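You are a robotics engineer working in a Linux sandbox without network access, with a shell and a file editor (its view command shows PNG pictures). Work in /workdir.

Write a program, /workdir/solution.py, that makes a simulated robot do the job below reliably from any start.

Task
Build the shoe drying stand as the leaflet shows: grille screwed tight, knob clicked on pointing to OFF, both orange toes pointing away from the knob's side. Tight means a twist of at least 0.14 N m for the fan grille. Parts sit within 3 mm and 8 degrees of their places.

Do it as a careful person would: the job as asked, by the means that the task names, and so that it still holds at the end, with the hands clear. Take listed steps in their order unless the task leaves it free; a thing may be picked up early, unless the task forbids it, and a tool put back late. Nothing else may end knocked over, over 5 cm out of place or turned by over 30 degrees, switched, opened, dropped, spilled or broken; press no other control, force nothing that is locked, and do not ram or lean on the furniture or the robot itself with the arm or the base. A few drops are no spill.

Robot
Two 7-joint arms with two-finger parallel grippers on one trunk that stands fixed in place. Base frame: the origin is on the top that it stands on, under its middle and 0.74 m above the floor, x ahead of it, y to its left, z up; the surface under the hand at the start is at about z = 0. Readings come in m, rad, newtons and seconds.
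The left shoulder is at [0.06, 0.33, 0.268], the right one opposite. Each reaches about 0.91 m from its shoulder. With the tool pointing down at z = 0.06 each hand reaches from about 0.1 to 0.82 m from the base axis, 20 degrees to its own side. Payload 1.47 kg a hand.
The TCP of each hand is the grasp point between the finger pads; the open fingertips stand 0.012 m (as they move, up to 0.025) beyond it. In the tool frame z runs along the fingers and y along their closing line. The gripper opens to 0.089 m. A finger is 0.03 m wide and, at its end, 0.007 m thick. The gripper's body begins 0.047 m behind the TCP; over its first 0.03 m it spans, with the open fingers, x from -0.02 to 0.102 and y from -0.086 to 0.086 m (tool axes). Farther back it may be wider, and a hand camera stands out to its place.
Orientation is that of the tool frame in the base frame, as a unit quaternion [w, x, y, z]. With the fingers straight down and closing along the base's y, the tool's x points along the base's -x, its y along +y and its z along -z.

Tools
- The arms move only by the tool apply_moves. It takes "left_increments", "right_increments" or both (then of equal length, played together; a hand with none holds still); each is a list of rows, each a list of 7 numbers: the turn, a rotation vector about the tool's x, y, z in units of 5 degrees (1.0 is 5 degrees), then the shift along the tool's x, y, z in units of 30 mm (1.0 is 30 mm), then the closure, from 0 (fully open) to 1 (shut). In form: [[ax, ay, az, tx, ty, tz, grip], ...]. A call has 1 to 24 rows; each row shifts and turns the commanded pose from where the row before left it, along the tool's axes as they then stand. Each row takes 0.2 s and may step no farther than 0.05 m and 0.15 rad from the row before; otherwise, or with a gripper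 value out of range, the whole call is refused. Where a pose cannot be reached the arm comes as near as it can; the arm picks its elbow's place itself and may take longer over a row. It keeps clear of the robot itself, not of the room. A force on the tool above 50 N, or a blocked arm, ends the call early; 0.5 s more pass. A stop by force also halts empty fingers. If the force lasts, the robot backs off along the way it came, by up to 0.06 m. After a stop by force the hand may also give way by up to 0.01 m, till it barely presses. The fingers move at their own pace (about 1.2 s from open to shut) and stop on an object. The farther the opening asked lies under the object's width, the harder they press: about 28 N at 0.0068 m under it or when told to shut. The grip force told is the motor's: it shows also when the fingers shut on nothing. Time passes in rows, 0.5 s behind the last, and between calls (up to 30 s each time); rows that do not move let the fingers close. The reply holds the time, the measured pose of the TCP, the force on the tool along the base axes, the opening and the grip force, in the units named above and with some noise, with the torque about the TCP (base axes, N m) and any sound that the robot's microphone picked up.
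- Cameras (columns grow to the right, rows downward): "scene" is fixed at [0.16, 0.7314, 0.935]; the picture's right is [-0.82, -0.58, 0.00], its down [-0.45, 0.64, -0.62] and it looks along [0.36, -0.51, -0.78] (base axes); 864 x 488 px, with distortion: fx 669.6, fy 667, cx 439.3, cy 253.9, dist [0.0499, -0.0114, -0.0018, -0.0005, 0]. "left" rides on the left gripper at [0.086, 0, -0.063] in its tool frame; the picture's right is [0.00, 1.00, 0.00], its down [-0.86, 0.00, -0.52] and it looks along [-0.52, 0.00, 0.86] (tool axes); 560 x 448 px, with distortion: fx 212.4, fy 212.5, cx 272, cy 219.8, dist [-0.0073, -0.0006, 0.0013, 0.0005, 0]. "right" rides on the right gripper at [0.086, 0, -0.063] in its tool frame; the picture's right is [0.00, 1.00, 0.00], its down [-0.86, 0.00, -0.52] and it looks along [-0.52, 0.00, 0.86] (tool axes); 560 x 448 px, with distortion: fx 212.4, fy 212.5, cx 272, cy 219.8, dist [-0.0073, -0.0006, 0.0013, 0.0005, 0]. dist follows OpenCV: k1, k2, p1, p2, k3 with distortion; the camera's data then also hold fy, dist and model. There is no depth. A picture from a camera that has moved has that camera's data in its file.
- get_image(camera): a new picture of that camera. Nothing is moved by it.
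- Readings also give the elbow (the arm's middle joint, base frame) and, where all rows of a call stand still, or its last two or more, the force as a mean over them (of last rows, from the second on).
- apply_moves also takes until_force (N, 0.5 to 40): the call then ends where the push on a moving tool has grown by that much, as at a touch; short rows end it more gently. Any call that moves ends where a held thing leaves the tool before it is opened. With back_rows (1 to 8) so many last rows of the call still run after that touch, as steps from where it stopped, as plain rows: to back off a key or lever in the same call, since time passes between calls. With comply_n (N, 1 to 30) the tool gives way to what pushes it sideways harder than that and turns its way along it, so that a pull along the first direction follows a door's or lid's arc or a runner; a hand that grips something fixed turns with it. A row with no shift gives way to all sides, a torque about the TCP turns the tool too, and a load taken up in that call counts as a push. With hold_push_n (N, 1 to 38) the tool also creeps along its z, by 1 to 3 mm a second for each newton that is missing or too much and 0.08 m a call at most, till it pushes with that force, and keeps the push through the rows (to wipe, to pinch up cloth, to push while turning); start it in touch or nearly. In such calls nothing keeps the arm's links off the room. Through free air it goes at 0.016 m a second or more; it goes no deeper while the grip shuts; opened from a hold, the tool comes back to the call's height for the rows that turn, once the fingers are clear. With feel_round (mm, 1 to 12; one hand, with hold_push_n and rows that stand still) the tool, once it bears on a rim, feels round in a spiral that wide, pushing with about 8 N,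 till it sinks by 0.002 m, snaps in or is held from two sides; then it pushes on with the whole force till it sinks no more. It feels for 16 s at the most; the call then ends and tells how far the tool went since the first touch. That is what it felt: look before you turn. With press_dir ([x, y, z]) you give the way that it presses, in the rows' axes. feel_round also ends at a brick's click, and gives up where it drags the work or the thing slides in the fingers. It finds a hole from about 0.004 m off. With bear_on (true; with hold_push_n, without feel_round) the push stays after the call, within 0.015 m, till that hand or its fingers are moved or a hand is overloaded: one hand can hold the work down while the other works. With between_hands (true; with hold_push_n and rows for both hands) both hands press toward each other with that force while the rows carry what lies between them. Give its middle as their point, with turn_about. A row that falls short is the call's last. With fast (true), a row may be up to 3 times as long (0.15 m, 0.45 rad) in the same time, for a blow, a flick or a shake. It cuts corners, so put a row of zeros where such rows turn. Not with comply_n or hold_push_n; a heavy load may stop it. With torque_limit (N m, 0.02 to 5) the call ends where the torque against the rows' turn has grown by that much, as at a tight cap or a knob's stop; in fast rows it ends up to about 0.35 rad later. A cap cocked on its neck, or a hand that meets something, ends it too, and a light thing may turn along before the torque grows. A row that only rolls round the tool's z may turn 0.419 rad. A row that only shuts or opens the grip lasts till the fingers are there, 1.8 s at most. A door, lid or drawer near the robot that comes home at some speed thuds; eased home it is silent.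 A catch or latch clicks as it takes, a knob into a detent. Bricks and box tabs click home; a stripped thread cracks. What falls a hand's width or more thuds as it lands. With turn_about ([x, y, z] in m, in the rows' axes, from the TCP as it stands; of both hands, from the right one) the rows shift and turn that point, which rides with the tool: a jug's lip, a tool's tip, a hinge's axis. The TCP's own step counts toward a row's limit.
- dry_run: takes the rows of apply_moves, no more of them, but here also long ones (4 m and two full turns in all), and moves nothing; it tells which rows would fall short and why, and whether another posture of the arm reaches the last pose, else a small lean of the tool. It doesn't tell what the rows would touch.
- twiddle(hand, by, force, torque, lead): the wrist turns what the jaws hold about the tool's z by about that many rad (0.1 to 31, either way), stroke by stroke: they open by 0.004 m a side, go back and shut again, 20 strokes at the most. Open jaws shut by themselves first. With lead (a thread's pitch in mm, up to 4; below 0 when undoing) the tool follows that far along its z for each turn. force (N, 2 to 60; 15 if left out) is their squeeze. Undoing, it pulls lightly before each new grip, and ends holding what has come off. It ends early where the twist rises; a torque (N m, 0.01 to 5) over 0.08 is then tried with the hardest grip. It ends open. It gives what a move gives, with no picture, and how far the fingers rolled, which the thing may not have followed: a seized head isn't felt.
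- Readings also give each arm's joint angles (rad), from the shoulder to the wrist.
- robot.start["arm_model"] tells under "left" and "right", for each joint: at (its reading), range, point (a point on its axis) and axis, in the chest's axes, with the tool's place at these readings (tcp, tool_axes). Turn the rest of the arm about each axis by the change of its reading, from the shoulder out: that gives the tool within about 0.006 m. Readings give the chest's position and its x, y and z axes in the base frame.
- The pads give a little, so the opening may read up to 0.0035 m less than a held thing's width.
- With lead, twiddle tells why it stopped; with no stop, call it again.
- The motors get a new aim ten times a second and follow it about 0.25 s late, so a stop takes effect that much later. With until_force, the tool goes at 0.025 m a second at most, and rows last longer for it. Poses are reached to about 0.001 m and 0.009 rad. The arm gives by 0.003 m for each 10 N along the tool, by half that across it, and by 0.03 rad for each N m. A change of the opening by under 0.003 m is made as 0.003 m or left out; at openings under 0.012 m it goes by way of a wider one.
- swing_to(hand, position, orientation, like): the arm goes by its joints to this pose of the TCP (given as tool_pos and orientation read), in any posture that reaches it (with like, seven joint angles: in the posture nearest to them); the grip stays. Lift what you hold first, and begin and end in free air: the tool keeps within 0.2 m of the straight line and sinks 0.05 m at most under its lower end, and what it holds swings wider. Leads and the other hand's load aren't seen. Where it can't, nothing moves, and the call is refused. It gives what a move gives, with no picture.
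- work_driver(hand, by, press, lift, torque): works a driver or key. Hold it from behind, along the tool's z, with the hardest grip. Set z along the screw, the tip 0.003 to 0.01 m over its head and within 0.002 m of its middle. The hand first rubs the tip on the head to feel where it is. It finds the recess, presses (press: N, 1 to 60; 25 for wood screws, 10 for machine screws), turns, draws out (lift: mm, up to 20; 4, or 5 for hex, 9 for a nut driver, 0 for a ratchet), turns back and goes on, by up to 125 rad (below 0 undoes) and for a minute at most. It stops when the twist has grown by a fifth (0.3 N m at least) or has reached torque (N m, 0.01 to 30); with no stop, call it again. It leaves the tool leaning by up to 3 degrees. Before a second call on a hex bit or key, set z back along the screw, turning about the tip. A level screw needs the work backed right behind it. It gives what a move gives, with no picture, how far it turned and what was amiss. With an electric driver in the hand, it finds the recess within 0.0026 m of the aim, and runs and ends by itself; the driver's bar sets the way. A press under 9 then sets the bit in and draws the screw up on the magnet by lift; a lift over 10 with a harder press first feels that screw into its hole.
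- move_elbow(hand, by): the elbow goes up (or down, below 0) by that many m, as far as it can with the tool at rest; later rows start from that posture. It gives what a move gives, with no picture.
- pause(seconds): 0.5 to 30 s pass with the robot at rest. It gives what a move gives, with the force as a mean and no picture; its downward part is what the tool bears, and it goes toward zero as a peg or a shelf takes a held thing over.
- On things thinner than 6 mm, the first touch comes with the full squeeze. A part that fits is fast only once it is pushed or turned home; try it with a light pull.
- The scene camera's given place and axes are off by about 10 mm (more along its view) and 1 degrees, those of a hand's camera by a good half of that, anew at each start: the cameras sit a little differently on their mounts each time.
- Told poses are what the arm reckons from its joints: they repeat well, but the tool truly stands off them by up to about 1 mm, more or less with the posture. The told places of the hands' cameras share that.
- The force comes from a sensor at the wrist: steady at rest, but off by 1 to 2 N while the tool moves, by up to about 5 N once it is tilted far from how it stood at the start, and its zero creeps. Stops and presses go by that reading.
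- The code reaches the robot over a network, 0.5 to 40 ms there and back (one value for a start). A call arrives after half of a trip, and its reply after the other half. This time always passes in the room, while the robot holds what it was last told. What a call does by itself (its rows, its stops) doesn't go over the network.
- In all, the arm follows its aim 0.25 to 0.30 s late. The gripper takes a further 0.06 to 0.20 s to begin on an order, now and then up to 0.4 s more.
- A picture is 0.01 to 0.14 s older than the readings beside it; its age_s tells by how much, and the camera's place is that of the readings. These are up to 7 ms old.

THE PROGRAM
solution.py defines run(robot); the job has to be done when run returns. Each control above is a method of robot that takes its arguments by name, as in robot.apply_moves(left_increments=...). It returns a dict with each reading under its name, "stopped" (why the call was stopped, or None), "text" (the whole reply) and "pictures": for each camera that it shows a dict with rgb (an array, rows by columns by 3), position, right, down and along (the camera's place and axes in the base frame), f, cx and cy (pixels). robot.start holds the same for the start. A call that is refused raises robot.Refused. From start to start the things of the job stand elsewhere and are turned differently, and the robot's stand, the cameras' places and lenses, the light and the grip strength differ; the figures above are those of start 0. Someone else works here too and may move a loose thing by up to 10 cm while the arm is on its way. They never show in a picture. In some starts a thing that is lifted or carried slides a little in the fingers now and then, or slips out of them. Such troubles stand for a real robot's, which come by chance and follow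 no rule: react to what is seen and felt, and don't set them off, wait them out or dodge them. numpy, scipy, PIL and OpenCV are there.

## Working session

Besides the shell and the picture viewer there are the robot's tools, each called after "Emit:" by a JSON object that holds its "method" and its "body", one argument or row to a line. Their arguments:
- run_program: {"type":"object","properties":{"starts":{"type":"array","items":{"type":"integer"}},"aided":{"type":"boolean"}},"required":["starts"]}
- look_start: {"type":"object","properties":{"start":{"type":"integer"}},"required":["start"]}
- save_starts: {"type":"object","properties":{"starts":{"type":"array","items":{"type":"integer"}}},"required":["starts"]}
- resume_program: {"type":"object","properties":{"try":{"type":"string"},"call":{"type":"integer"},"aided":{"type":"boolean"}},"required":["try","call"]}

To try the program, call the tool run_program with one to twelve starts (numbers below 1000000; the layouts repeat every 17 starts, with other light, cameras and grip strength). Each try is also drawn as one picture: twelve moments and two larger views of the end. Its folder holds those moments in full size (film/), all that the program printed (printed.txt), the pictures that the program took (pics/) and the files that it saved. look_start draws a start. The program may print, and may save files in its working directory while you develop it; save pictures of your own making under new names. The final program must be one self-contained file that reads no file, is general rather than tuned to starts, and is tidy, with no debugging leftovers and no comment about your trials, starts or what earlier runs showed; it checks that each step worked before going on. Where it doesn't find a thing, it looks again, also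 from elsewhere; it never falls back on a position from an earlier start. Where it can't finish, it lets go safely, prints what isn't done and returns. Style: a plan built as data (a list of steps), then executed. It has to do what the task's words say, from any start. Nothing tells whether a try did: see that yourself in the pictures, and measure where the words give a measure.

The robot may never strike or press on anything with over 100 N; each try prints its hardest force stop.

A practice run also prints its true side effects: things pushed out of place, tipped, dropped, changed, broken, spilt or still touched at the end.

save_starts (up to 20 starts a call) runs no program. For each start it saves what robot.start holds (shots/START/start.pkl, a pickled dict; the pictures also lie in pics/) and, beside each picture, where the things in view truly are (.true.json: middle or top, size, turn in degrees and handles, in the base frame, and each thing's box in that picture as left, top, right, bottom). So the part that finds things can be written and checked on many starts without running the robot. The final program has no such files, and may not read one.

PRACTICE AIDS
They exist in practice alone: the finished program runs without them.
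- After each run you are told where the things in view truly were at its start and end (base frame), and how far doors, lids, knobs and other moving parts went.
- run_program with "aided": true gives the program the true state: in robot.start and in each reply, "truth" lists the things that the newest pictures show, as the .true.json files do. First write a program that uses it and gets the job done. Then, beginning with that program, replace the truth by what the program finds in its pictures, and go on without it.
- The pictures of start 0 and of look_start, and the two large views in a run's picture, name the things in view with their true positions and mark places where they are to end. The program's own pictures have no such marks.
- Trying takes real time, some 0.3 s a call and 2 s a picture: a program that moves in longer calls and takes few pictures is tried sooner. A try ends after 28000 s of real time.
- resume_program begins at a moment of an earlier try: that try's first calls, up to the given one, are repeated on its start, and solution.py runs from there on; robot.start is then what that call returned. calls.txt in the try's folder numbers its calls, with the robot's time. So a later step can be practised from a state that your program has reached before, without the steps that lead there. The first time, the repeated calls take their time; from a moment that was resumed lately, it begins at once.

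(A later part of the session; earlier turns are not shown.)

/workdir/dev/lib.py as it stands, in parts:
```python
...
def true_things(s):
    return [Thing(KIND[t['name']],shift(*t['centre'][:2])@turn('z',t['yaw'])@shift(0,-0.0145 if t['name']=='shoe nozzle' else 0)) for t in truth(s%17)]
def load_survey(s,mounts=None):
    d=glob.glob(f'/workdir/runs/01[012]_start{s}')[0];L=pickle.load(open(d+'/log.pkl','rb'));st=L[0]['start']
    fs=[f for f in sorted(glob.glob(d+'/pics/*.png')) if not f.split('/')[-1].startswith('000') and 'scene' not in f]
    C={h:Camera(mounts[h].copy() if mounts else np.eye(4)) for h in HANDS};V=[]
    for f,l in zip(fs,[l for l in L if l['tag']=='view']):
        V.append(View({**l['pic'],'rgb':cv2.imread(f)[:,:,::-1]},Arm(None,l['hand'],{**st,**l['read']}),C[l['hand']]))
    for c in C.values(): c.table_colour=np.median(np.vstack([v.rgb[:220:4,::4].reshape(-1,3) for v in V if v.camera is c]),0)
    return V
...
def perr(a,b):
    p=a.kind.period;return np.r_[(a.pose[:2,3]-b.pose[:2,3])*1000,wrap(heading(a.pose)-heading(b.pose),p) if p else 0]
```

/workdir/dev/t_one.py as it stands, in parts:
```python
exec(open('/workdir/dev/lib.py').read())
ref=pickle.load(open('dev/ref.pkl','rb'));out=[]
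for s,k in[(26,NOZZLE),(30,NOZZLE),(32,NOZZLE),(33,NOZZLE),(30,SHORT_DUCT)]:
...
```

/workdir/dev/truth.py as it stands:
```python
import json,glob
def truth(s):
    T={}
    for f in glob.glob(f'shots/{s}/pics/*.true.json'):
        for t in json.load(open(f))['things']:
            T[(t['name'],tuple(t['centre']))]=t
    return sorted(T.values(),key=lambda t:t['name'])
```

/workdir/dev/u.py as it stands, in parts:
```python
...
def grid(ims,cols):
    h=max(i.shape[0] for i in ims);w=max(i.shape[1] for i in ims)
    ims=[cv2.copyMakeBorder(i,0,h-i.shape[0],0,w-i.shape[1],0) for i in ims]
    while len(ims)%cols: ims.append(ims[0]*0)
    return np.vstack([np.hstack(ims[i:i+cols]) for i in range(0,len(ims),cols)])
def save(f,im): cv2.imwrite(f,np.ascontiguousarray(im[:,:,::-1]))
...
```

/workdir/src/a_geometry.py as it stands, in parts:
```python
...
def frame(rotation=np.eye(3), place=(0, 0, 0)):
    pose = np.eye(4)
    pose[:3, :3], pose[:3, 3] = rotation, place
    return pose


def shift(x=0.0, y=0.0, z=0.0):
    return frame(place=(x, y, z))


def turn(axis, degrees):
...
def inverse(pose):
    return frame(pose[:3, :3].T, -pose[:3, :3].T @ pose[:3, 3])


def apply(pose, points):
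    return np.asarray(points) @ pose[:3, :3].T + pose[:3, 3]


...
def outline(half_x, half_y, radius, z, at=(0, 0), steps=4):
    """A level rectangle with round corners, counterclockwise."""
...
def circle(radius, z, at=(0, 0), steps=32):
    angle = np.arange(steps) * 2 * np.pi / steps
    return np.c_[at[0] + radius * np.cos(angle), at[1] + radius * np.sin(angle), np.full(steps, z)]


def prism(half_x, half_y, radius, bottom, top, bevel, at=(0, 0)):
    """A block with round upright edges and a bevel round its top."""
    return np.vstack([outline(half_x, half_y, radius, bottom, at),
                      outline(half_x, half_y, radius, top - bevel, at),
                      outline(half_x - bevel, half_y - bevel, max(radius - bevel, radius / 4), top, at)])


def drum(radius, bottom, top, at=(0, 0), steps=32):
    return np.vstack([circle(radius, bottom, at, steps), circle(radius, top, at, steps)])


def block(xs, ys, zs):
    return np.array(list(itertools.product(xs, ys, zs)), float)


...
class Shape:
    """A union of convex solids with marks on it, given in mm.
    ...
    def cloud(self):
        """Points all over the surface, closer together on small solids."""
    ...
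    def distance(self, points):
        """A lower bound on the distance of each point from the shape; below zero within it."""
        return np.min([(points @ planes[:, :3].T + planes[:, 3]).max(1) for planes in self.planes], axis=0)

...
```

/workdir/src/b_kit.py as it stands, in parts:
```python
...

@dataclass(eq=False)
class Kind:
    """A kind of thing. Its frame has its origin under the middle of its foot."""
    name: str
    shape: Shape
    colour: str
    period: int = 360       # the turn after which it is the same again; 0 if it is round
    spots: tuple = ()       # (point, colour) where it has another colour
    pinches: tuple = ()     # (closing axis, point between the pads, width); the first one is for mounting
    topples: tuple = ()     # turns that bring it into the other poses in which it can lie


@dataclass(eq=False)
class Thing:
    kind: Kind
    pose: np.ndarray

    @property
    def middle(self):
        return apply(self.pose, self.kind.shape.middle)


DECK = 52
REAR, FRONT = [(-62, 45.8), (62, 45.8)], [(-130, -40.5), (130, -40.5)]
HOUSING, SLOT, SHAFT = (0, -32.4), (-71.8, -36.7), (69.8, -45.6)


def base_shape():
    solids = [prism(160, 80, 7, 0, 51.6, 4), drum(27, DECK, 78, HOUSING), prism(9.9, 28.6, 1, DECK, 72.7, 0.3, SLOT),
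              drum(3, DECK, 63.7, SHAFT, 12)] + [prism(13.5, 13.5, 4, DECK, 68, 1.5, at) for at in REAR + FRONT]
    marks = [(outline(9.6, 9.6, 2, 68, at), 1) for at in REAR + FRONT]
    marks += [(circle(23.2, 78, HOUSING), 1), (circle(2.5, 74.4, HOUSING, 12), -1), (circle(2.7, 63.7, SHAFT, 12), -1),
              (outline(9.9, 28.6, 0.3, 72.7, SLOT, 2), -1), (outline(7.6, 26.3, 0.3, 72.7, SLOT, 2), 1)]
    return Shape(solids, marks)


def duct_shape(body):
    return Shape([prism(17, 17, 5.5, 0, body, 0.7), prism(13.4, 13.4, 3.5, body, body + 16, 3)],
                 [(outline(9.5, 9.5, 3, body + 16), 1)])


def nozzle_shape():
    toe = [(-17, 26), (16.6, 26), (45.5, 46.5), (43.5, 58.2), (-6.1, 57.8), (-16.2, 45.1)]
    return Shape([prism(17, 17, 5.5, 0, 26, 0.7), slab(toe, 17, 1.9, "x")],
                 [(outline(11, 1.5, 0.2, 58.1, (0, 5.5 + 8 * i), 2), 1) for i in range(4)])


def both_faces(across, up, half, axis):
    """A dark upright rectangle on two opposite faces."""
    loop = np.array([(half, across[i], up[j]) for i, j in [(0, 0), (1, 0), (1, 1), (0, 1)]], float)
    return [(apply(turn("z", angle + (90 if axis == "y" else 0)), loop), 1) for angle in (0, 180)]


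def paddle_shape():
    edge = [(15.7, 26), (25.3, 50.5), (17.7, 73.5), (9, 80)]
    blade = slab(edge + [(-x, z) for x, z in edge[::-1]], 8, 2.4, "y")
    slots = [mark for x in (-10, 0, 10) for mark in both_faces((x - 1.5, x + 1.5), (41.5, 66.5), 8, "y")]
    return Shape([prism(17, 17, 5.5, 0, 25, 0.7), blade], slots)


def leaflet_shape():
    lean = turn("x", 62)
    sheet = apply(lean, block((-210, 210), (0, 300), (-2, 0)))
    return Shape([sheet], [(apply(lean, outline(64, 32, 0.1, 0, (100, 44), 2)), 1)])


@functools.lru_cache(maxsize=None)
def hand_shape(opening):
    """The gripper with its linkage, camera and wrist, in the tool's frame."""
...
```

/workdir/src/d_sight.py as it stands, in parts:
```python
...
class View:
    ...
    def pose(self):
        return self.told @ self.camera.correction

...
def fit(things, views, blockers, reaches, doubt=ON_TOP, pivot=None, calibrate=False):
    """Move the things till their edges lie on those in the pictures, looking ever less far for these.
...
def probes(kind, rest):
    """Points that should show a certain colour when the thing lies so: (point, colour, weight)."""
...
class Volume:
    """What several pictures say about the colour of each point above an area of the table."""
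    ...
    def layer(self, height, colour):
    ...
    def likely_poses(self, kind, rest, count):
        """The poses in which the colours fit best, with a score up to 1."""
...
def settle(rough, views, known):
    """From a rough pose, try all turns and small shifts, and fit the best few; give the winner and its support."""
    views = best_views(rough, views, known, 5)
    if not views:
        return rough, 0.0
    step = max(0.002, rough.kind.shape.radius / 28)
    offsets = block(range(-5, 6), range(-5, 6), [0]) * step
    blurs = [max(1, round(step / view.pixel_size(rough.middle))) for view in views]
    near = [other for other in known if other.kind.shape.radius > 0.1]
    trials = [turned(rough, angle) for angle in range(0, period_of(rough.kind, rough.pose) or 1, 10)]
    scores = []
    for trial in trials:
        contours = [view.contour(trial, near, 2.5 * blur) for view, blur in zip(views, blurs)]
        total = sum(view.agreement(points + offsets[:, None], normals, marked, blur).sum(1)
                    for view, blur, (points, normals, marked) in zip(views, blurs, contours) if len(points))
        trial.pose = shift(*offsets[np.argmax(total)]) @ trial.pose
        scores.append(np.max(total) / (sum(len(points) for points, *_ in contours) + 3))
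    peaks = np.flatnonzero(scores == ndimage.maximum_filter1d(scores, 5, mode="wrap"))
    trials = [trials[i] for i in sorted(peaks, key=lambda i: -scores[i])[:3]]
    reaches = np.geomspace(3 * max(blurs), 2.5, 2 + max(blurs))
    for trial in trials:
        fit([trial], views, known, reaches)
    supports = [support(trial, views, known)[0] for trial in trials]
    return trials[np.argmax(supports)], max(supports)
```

View /workdir/pics/m.jpg

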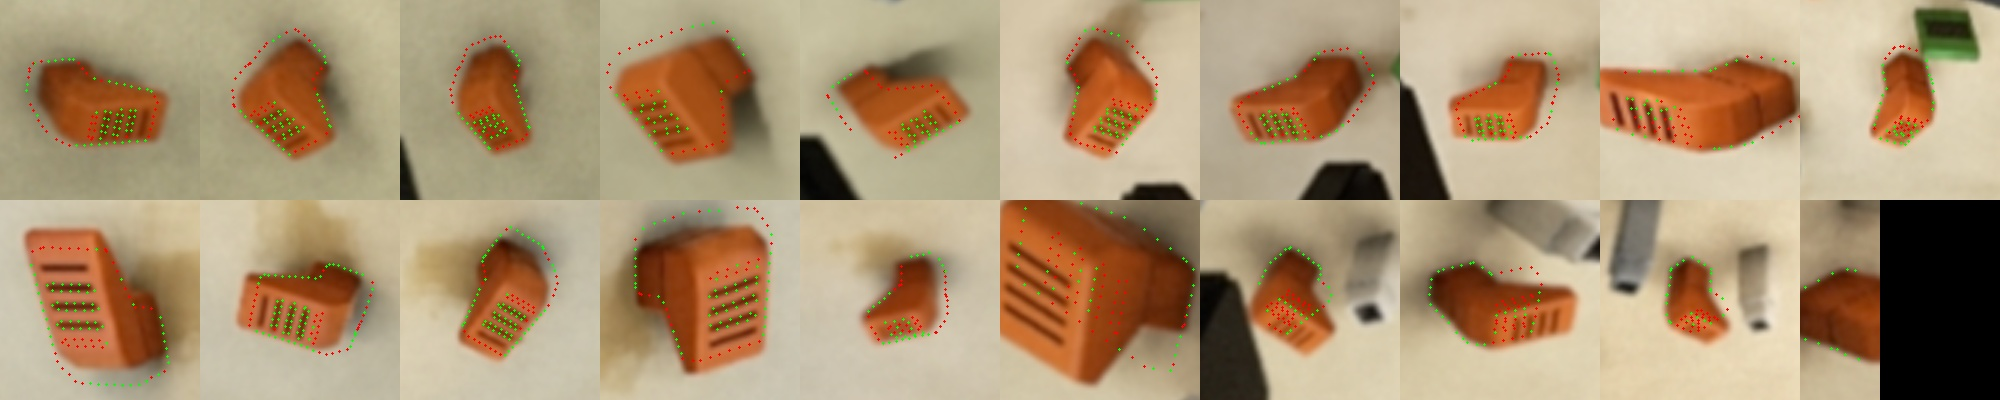

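```bash
cd /workdir; cat > dev/t.py <<'E'
exec(open('/workdir/dev/lib.py').read())
ref=pickle.load(open('dev/ref.pkl','rb'));out=[]
print(np.array([p for p,c,w in probes(NOZZLE,np.eye(4))][:60:3]).T*1000)
for s in (26,30):
    T=true_things(s);V=load_survey(s,ref[s][0]);vol=Volume(V,T[:1],((0.05,-.65),(1.05,.65)),.004)
    m=[t for t in T if t.kind is NOZZLE][1];i,j=((m.pose[:2,3]-vol.corner)/.004).astype(int)
    for z in(0,.01,.02,.03,.04,.05,.06): out.append(cv2.resize((vol.layer(z,'orange')[i-20:i+20,j-20:j+20]*255).astype(np.uint8),None,fx=5,fy=5,interpolation=0)[...,None].repeat(3,2))
u.save('pics/m.jpg',u.grid(out,7))
E
python dev/t.py
```

```text
[[ 13.8   -9.86 -13.59  14.6    0.    10.63   2.64  14.72  -4.33 -14.59  14.25  13.55 -13.71  -5.07 -14.78   8.54 -12.95  -4.27  12.95  11.86]
 [ -1.03 -12.54   4.17 -10.7   13.75  35.62  35.48 -10.59  -7.6   -2.21  -1.82  -0.36   4.11  17.99 -10.6   36.68  36.91 -12.15  36.91 -12.81]
 [ 30.36  25.84  20.28  32.79  29.85  54.67  54.5   39.97  48.33  10.33  16.83  26.22  39.46  53.37  42.4   40.96  41.09  29.17  41.09   9.84]]
```

View /workdir/pics/m.jpg

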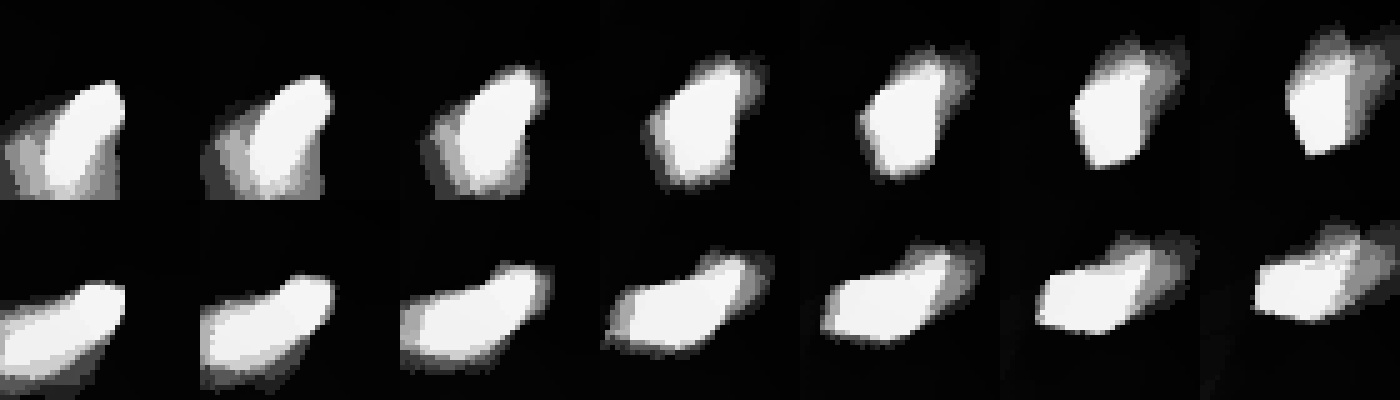

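```bash
cd /workdir; python - <<'E'
s=open('src/d_sight.py').read()
s=s.replace('''    offsets = block(range(-5, 6), range(-5, 6), [0]) * step
''','''    span = round(min(rough.kind.shape.radius / 2, 0.03) / step)
    offsets = block(range(-span, span + 1), range(-span, span + 1), [0]) * step
    offsets = offsets[np.linalg.norm(offsets, axis=1) < (span + 0.5) * step]
''')
s+='''

def overlap(one, other):
    """Whether a good part of one thing would lie within the other."""
    inner = (one.kind.shape.cloud[::5] + one.kind.shape.middle) / 2
    return (other.kind.shape.distance(apply(inverse(other.pose) @ one.pose, inner)) < 0).mean() > 0.15


def search(kind, count, rests, views, known, area):
    """Up to so many things of a kind, other than the known ones."""
    volume = Volume(views, known, area, 0.008 if kind.shape.radius > 0.1 else 0.004)
    seeds = sorted((seed for rest in rests for seed in volume.likely_poses(kind, rest, count + 3)),
                   key=lambda seed: -seed[0])
    found = {}
    for colour_score, pose in seeds:
        if colour_score < 0.55 or sum(score > 0.6 for score in found.values()) >= count:
            break
        thing, score = settle(Thing(kind, pose), views, known)
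        rivals = [other for other in found if overlap(thing, other) or overlap(other, thing)]
        if score > max([0.36] + [found[other] for other in rivals]) and not any(overlap(thing, k) for k in known):
            found = {other: found[other] for other in found if other not in rivals} | {thing: score}
    return sorted(found, key=found.get, reverse=True)[:count]
'''
open('src/d_sight.py','w').write(s)

s=open('src/b_kit.py').read()
a=s.index('@dataclass(eq=False)\nclass Kind');b=s.index('DECK = 52')
s=s[:a]+'''@dataclass(eq=False)
class Kind:
    """A kind of thing. Its frame has its origin under the middle of its foot."""
    name: str
    shape: Shape
    colour: str = None
    period: int = 360       # the turn after which it is the same again; 0 if it is round
    pinches: tuple = ()     # (closing axes, point between the pads, width); the first is the one for mounting
    topples: tuple = ()     # turns into the other poses in which it can lie, the easiest to right first
    spots: tuple = ()       # (point, colour) where it shows another colour

    @functools.cached_property
    def rests(self):
        """Its poses on a level top, the upright one first."""
        turns = [np.eye(4)] + [turn(*topple) for topple in self.topples]
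        return [shift(z=-apply(pose, np.vstack(self.shape.solids))[:, 2].min()) @ pose for pose in turns]


@dataclass(eq=False)
class Thing:
    kind: Kind
    pose: np.ndarray

    @property
    def middle(self):
        return apply(self.pose, self.kind.shape.middle)

    @property
    def upright(self):
        return self.pose[2, 2] > 0.98


@dataclass(eq=False)
class Seat:
    """Where a part belongs, in the base's frame."""
    name: str
    kind: Kind
    place: tuple
    entry: float            # how far above its place the part meets the seat
    proud: float = 0        # how far above its place it stands till it is screwed or clicked home
    on: "Seat" = None


'''+s[b:]
a=s.index('@functools.lru_cache(maxsize=None)\ndef hand_shape')
s=s[:a]+'''def fingertip(opening):
    """How far the fingertips stand beyond the TCP."""
    return np.sqrt(55 ** 2 - (opening / 2 - 9) ** 2) - 30


@functools.lru_cache(maxsize=None)
def hand_shape(opening):
    """The gripper with its linkage and wrist, in the tool's frame."""
    y, tip = opening / 2, fingertip(opening)
    solids = [block((-20, 20), (-56, 56), (-47, -150)), block((-60, 38), (-45, 45), (-100, -160)),
              drum(46, -290, -160, steps=12)]
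    for side in (1, -1):
        solids += [block((-15, 15), (side * y, side * (y + 7)), (tip, tip - 10)),
                   block((-16, 16), (side * y, side * (y + 13)), (tip - 7, tip - 42)),
                   np.vstack([block((-12, 12), (side * (y + 1), side * (y + 18)), (tip - 38,)),
                              block((-12, 12), (side * (y + 26),), (tip - 50,)),
                              block((-12, 12), (side * 10, side * (y + 42)), (tip - 70, tip - 78))])]
    return Shape(solids)


def duct(name, body, colour):
    return Kind(name, duct_shape(body), colour, 90,
                pinches=[("xy", (0, 0, body - 12), 34), ("xy", (0, 0, 16), 34)],
                topples=[("x", 90), ("x", 180)], spots=[((0, 0, body + 16), "black")])


BASE = Kind("base", base_shape(), "black", pinches=[("round", (*HOUSING, 68), 53)])
LEAFLET = Kind("leaflet", leaflet_shape(), spots=[
    (apply(turn("x", 62), (x, y, 0)), colour) for x, y, colour in
    [(75, 68, "orange"), (125, 68, "orange"), (49, 28, "blue"), (152, 28, "blue"), (50, 58, "black"),
     (100, 60, "black"), (150, 58, "black"), (15, 45, "light"), (185, 45, "light"), (150, 92, "light")]])
WALL = Kind("wall behind the leaflet", Shape([block((-1500, 1500), (275, 700), (0, 900))]))
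COLUMN = Kind("column of the robot", Shape([drum(65, 0, 900, steps=16)]))

FAN = Kind("fan wheel", fan_shape(), "pale", 0, pinches=[("round", (0, 0, 33), 14), ("round", (0, 0, 7), 42)],
           topples=[("x", 112), ("x", 180)], spots=[((4, 0, 34), "white"), ((-4, 0, 34), "white")])
GRILLE = Kind("grille", grille_shape(), "grey", 0, pinches=[("round", (0, 0, 17), 60)],
              topples=[("x", 90), ("x", 180)])
KNOB = Kind("knob", knob_shape(), "orange", pinches=[("round", (0, 0, 16), 28)], topples=[("x", 90), ("x", 180)])
FILTER = Kind("filter", filter_shape(), "green", 180, pinches=[("x", (0, 0, 38), 12), ("y", (0, 0, 32), 50)],
              topples=[("y", 90), ("x", 90)])
LONG_DUCT = duct("long duct", 80, "grey")
SHORT_DUCT = duct("short duct", 55, "white")
NOZZLE = Kind("nozzle", nozzle_shape(), "orange",
              pinches=[("x", (0, 3, 37), 34), ("y", (0, 14, 45), 62), ("z", (0, 6, 29), 58)],
              topples=[("x", 90), ("x", -121.5), ("y", 90), ("y", -90), ("x", 180)])
PADDLE = Kind("paddle", paddle_shape(), "blue", 180,
              pinches=[("y", (0, 0, 57), 16), ("x", (0, 0, 48), 50), ("xy", (0, 0, 12), 34)],
              topples=[("x", 99.5), ("x", 90), ("y", 80.7), ("x", 180)])
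PARTS = {NOZZLE: 2, PADDLE: 2, FILTER: 1, KNOB: 1, LONG_DUCT: 4, GRILLE: 1, SHORT_DUCT: 2, FAN: 1}

FAN_SEAT = Seat("fan wheel", FAN, (*HOUSING, DECK), entry=24)
GRILLE_SEAT = Seat("grille", GRILLE, (*HOUSING, 71), entry=7, proud=6)
KNOB_SEAT = Seat("knob", KNOB, (*SHAFT, DECK), entry=13, proud=2)
FILTER_SEAT = Seat("filter", FILTER, (*SLOT, DECK), entry=21)
REAR_SEATS = [Seat("rear long duct", LONG_DUCT, (*at, DECK), entry=16) for at in REAR]
FRONT_SEATS = [Seat("front long duct", LONG_DUCT, (*at, DECK), entry=16) for at in FRONT]
SHORT_SEATS = [Seat("short duct", SHORT_DUCT, (*seat.place[:2], DECK + 80), entry=16, on=seat) for seat in REAR_SEATS]
NOZZLE_SEATS = [Seat("nozzle", NOZZLE, (*seat.place[:2], DECK + 135), entry=16, on=seat) for seat in SHORT_SEATS]
PADDLE_SEATS = [Seat("paddle", PADDLE, (*seat.place[:2], DECK + 80), entry=16, on=seat) for seat in FRONT_SEATS]
SEATS = [FAN_SEAT, GRILLE_SEAT, KNOB_SEAT, FILTER_SEAT,
         *REAR_SEATS, *FRONT_SEATS, *SHORT_SEATS, *NOZZLE_SEATS, *PADDLE_SEATS]
'''
s=s.replace('''def leaflet_shape():''','''def fan_shape():
    return Shape([drum(21, 0, 1.4), drum(20.2, 1.4, 14), drum(7, 14, 34)],
                 [(circle(2.8, 34, steps=12), 1), (circle(7, 34), -1)])


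def grille_shape():
    return Shape([drum(30, 0, 22)], [(circle(26.5 - 3 * i, 22), (-1) ** i) for i in range(6)])


def knob_shape():
    return Shape([drum(14, 0, 18)], [(outline(1.3, 4.6, 0.1, 18, (0, 7.5), 2), -1)])


def filter_shape():
    return Shape([prism(6, 25, 1.2, 0, 46, 1.5)], both_faces((-20.4, 20.4), (13.6, 32.3), 6, "x"))


def leaflet_shape():''')
open('src/b_kit.py','w').write(s)
E
cat > dev/t_find.py <<'E'
exec(open('/workdir/dev/lib.py').read())
out={};ims=[]
for s in range(17,34):
    T=true_things(s);t1=time.time();V=load_survey(s);A=((0.05,-.8),(1.1,.9))
    known=search(BASE,1,[np.eye(4)],V,[],A);e0=perr(known[0],T[0])
    fit(known,V,known,(10,8,6,4,3),calibrate=True);known=[settle(known[0],V,[])[0]];fit(known,V,known,(4,3,2.5),calibrate=True);t2=time.time()
    known+=search(LEAFLET,1,[np.eye(4)],V,known,A);t3=time.time()
    for k,n in PARTS.items():
        f=search(k,n,k.rests[:1],V,known,((0.05,-.65),(1.05,.65)));known+=f
        if len(f)<n: print('missing',k.name)
    t4=time.time();P=[known[0]]+known[2:];fit(P,V,known,(3,2.5,2),calibrate=True)
    E=np.array([perr(t,min([o for o in T if o.kind is t.kind],key=lambda o:np.linalg.norm(perr(t,o)[:2]))) for t in P])
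    print(s,np.diff([t1,t2,t3,t4,time.time()]).round(1),'base0',e0,len(known),'max',np.abs(E).max(0),P[np.abs(E[:,2]).argmax()].kind.name,'rms',np.sqrt((E[:,:2]**2).mean()).round(2))
    lay=Volume(V,known,((-.1,-.9),(1.2,.9)),.01).layer(0,'table');ims.append(cv2.resize((lay[::-1,::-1]*255).astype(np.uint8),None,fx=2,fy=2)[...,None].repeat(3,2))
    out[s]=dict(leaflet=known[1].pose,table=lay)
pickle.dump(out,open('dev/room.pkl','wb'));u.save('pics/m.jpg',u.grid(ims,5))
E
python dev/t_find.py
```

```text
17 [3.1 0.4 5.3 0.7] base0 [ 3.74 -0.72  0.01] 16 max [3.28 2.26 3.11] knob rms 1.56Traceback (most recent call last):
  File "/workdir/dev/t_find.py", line 5, in <module>
    known=search(BASE,1,[np.eye(4)],V,[],A);e0=perr(known[0],T[0])
                                                    ~~~~~^^^
IndexError: list index out of range
```

View /workdir/pics/m.jpg

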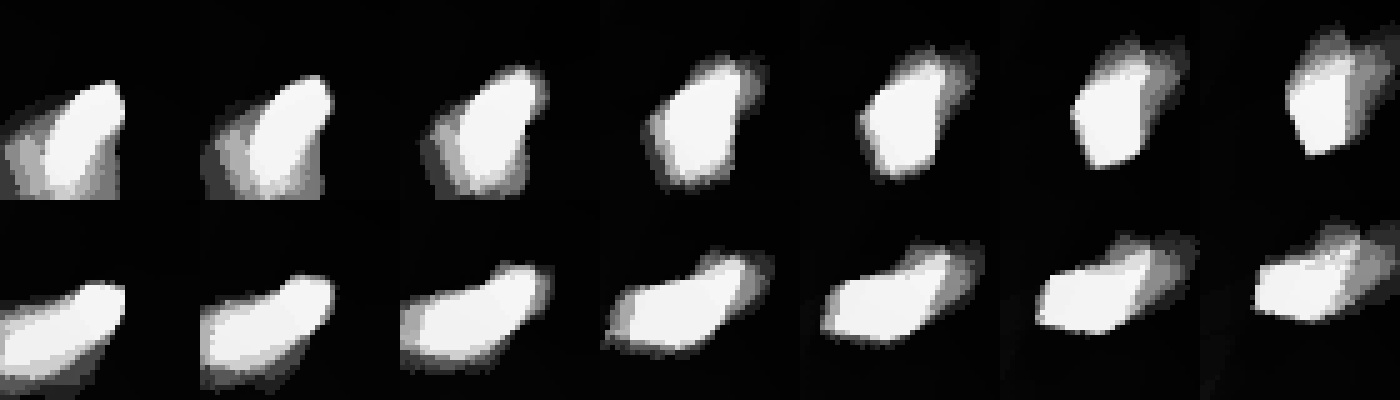

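```bash
cd /workdir && ls -la . src dev | head -80 && cat src/a_geometry.py
```

```text
.:
total 48
drwxr-xr-x  8 agent agent  4096 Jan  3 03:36 .
drwxr-xr-x 22 root  root   4096 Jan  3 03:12 ..
drwxr-xr-x  2 agent agent  4096 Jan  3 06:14 dev
drwxr-xr-x  2 agent agent  4096 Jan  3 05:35 pics
drwxr-xr-x 27 agent agent  4096 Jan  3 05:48 runs
drwxr-xr-x 19 agent agent  4096 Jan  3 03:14 shots
-rw-r--r--  1 agent agent 14074 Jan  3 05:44 solution.py
drwxr-xr-x  2 agent agent  4096 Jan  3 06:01 src
drwxr-xr-x  3 agent agent  4096 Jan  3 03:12 start0

dev:
total 144
drwxr-xr-x 2 agent agent  4096 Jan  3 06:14 .
drwxr-xr-x 8 agent agent  4096 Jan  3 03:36 ..
-rw-r--r-- 1 agent agent  2009 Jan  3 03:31 ba.py
-rw-r--r-- 1 agent agent   232 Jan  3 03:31 cal0.npy
-rw-r--r-- 1 agent agent  7580 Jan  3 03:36 dims.py
-rw-r--r-- 1 agent agent  3957 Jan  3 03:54 ex_base.py
-rw-r--r-- 1 agent agent  1180 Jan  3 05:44 ex_survey.py
-rw-r--r-- 1 agent agent  1415 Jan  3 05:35 layouts.py
-rw-r--r-- 1 agent agent  1780 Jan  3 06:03 lib.py
-rw-r--r-- 1 agent agent  3246 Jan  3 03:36 models.py
-rw-r--r-- 1 agent agent   624 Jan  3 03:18 mont.py
-rw-r--r-- 1 agent agent  1427 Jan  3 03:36 par.json
-rw-r--r-- 1 agent agent 46645 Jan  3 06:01 ref.pkl
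-rw-r--r-- 1 agent agent   605 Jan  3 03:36 showfit.py
-rw-r--r-- 1 agent agent   591 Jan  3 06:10 t.py
-rw-r--r-- 1 agent agent   828 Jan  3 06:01 t_cal.py
-rw-r--r-- 1 agent agent   481 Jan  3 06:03 t_cls.py
-rw-r--r-- 1 agent agent  1229 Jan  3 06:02 t_col.py
-rw-r--r-- 1 agent agent  1259 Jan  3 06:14 t_find.py
-rw-r--r-- 1 agent agent   900 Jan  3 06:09 t_one.py
-rw-r--r-- 1 agent agent  1557 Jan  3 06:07 t_parts.py
-rw-r--r-- 1 agent agent   754 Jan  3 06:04 t_seed.py
-rw-r--r-- 1 agent agent   243 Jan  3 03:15 truth.py
-rw-r--r-- 1 agent agent  1399 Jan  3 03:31 u.py

src:
total 52
drwxr-xr-x 2 agent agent  4096 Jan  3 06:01 .
drwxr-xr-x 8 agent agent  4096 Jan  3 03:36 ..
-rw-r--r-- 1 agent agent  7867 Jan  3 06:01 a_geometry.py
-rw-r--r-- 1 agent agent  7989 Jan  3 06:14 b_kit.py
-rw-r--r-- 1 agent agent  5679 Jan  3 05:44 c_arm.py
-rw-r--r-- 1 agent agent 19608 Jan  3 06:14 d_sight.py
import functools
import itertools
from dataclasses import dataclass, field

import cv2
import numpy as np
from scipy import ndimage
from scipy.spatial import ConvexHull
from scipy.spatial.transform import Rotation

MM = 0.001
HANDS = ("left", "right")


# ---------------------------------------------------------------- geometry

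def frame(rotation=np.eye(3), place=(0, 0, 0)):
    pose = np.eye(4)
    pose[:3, :3], pose[:3, 3] = rotation, place
    return pose


def shift(x=0.0, y=0.0, z=0.0):
    return frame(place=(x, y, z))


def turn(axis, degrees):
    i = "xyz".index(axis)
    j, k = (i + 1) % 3, (i + 2) % 3
    pose = np.eye(4)
    pose[j, j] = pose[k, k] = np.cos(np.radians(degrees))
    pose[k, j] = np.sin(np.radians(degrees))
    pose[j, k] = -pose[k, j]
    return pose


def inverse(pose):
    return frame(pose[:3, :3].T, -pose[:3, :3].T @ pose[:3, 3])


def apply(pose, points):
    return np.asarray(points) @ pose[:3, :3].T + pose[:3, 3]


def spin(vectors):
    """Rotation matrices for rotation vectors."""
    vectors = np.array(vectors, float)
    return Rotation.from_rotvec(vectors.reshape(-1, 3)).as_matrix().reshape(vectors.shape + (3,))


def from_step(step):
    """The pose made of a shift and a rotation vector (six numbers)."""
    return frame(spin(step[3:]), step[:3])


def to_step(pose):
    return np.r_[pose[:3, 3], Rotation.from_matrix(pose[:3, :3]).as_rotvec()]


def gap(a, b):
    """Distance (m) and angle (degrees) between two poses."""
    step = to_step(inverse(a) @ b)
    return np.linalg.norm(step[:3]), np.degrees(np.linalg.norm(step[3:]))


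def blend(a, b, share):
    return a @ from_step(to_step(inverse(a) @ b) * share)


def heading(pose):
    return np.degrees(np.arctan2(pose[1, 0], pose[0, 0]))


def wrap(degrees, period=360):
    return (degrees + period / 2) % period - period / 2


def unit(vectors):
    return vectors / (np.linalg.norm(vectors, axis=-1, keepdims=True) + 1e-12)


def dot(a, b):
    return np.einsum("...i,...i->...", a, b)


def outline(half_x, half_y, radius, z, at=(0, 0), steps=4):
    """A level rectangle with round corners, counterclockwise."""
    points = []
    for corner, (sx, sy) in enumerate([(1, 1), (-1, 1), (-1, -1), (1, -1)]):
        for angle in (corner + np.linspace(0, 1, steps)) * np.pi / 2:
            points.append((at[0] + sx * (half_x - radius) + radius * np.cos(angle),
                           at[1] + sy * (half_y - radius) + radius * np.sin(angle), z))
    return np.array(points)


def circle(radius, z, at=(0, 0), steps=32):
    angle = np.arange(steps) * 2 * np.pi / steps
    return np.c_[at[0] + radius * np.cos(angle), at[1] + radius * np.sin(angle), np.full(steps, z)]


def prism(half_x, half_y, radius, bottom, top, bevel, at=(0, 0)):
    """A block with round upright edges and a bevel round its top."""
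    return np.vstack([outline(half_x, half_y, radius, bottom, at),
                      outline(half_x, half_y, radius, top - bevel, at),
                      outline(half_x - bevel, half_y - bevel, max(radius - bevel, radius / 4), top, at)])


def drum(radius, bottom, top, at=(0, 0), steps=32):
    return np.vstack([circle(radius, bottom, at, steps), circle(radius, top, at, steps)])


def block(xs, ys, zs):
    return np.array(list(itertools.product(xs, ys, zs)), float)


def slab(profile, half, bevel, axis):
    """A convex counterclockwise profile (across, up), drawn out along x or y, with bevelled rims."""
    profile = np.array(profile, float)
    along = unit(np.roll(profile, -1, 0) - profile)
    inward = np.c_[-along[:, 1], along[:, 0]]
    before = np.roll(inward, 1, 0)
    inner = profile + bevel * (inward + before) / (1 + dot(inward, before))[:, None]
    layers = [(inner, -half), (profile, bevel - half), (profile, half - bevel), (inner, half)]
    points = np.vstack([np.c_[np.full(len(rim), offset), rim] for rim, offset in layers])
    return points if axis == "x" else points[:, [1, 0, 2]]


class Shape:
    """A union of convex solids with marks on it, given in mm.

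    A mark is a flat loop of points with the dark side on its left, seen from outside,
    and a sign: 1 if the loop is dark within, -1 if it is light within.
    """

    def __init__(self, solids, marks=()):
        self.solids = [np.asarray(solid, float) * MM for solid in solids]
        loops = [np.asarray(loop, float) * MM for loop, _ in marks]
        self.points = np.vstack(self.solids + loops)
        self.middles = np.array([(solid.min(0) + solid.max(0)) / 2 for solid in self.solids])
        self.radii = np.array([np.linalg.norm(solid - middle, axis=1).max()
                               for solid, middle in zip(self.solids, self.middles)])
        self.middle = (self.points.min(0) + self.points.max(0)) / 2
        self.radius = np.linalg.norm(self.points - self.middle, axis=1).max()
        self.planes, edges, first = [], [], 0
        for number, solid in enumerate(self.solids):
            hull = ConvexHull(solid)
            self.planes.append(np.unique(hull.equations.round(6) + 0.0, axis=0))
            for face, corner in np.ndindex(hull.neighbors.shape):
                other = hull.neighbors[face, corner]
                one, two = hull.equations[face, :3], hull.equations[other, :3]
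                if face < other and one @ two < 1 - 1e-9:
                    ends = np.delete(hull.simplices[face], corner) + first
                    edges.append((ends, one, two, unit(one + two), number))
            first += len(solid)
        for loop, (_, sign) in zip(loops, marks):
            following = np.roll(loop, -1, 0)
            normal = unit(np.cross(loop, following).sum(0))
            for i, along in enumerate(unit(following - loop)):
                ends = np.array([i, (i + 1) % len(loop)]) + first
                edges.append((ends, normal, -normal, sign * np.cross(along, normal), -1))
            first += len(loop)
        self.ends, self.face, self.other_face, self.outward, self.owner = map(np.array, zip(*edges))

    def cloud(self):
        """Points all over the surface, closer together on small solids."""
        points = []
        for solid, radius in zip(self.solids, self.radii):
            spacing = np.clip(radius / 7, 0.004, 0.012)
            for corners in solid[ConvexHull(solid).simplices]:
                count = int(np.ptp(corners, axis=0).max() / spacing) + 1
                shares = np.array([(i, j, count - i - j) for i in range(count + 1) for j in range(count + 1 - i)])
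                points.append(shares @ corners / count)
        points = np.vstack(points)
        return points[np.unique((points / 0.003).round(), axis=0, return_index=True)[1]]

    def distance(self, points):
        """A lower bound on the distance of each point from the shape; below zero within it."""
        return np.min([(points @ planes[:, :3].T + planes[:, 3]).max(1) for planes in self.planes], axis=0)

    def hits(self, eyes, rays, swell=0.0):
        """Where each ray enters each solid, in lengths of the ray (inf for a miss)."""
        eyes, rays = np.broadcast_arrays(eyes, rays)
        result = np.full((len(self.solids), len(rays)), np.inf)
        to_middles = self.middles[:, None] - eyes
        ahead = np.maximum(dot(to_middles, unit(rays)), 0)
        near = dot(to_middles, to_middles) - ahead ** 2 < (self.radii[:, None] + swell) ** 2
        for number in np.flatnonzero(near.any(1)):
            normals, offsets = self.planes[number][:, :3].T, self.planes[number][:, 3]
            rate = rays[near[number]] @ normals + 1e-12
            at = (swell - eyes[near[number]] @ normals - offsets) / rate
            enter = np.where(rate < 0, at, 0).max(1)
            leave = np.where(rate > 0, at, np.inf).min(1)
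            result[number, near[number]] = np.where(enter < leave, enter, np.inf)
        return result
```

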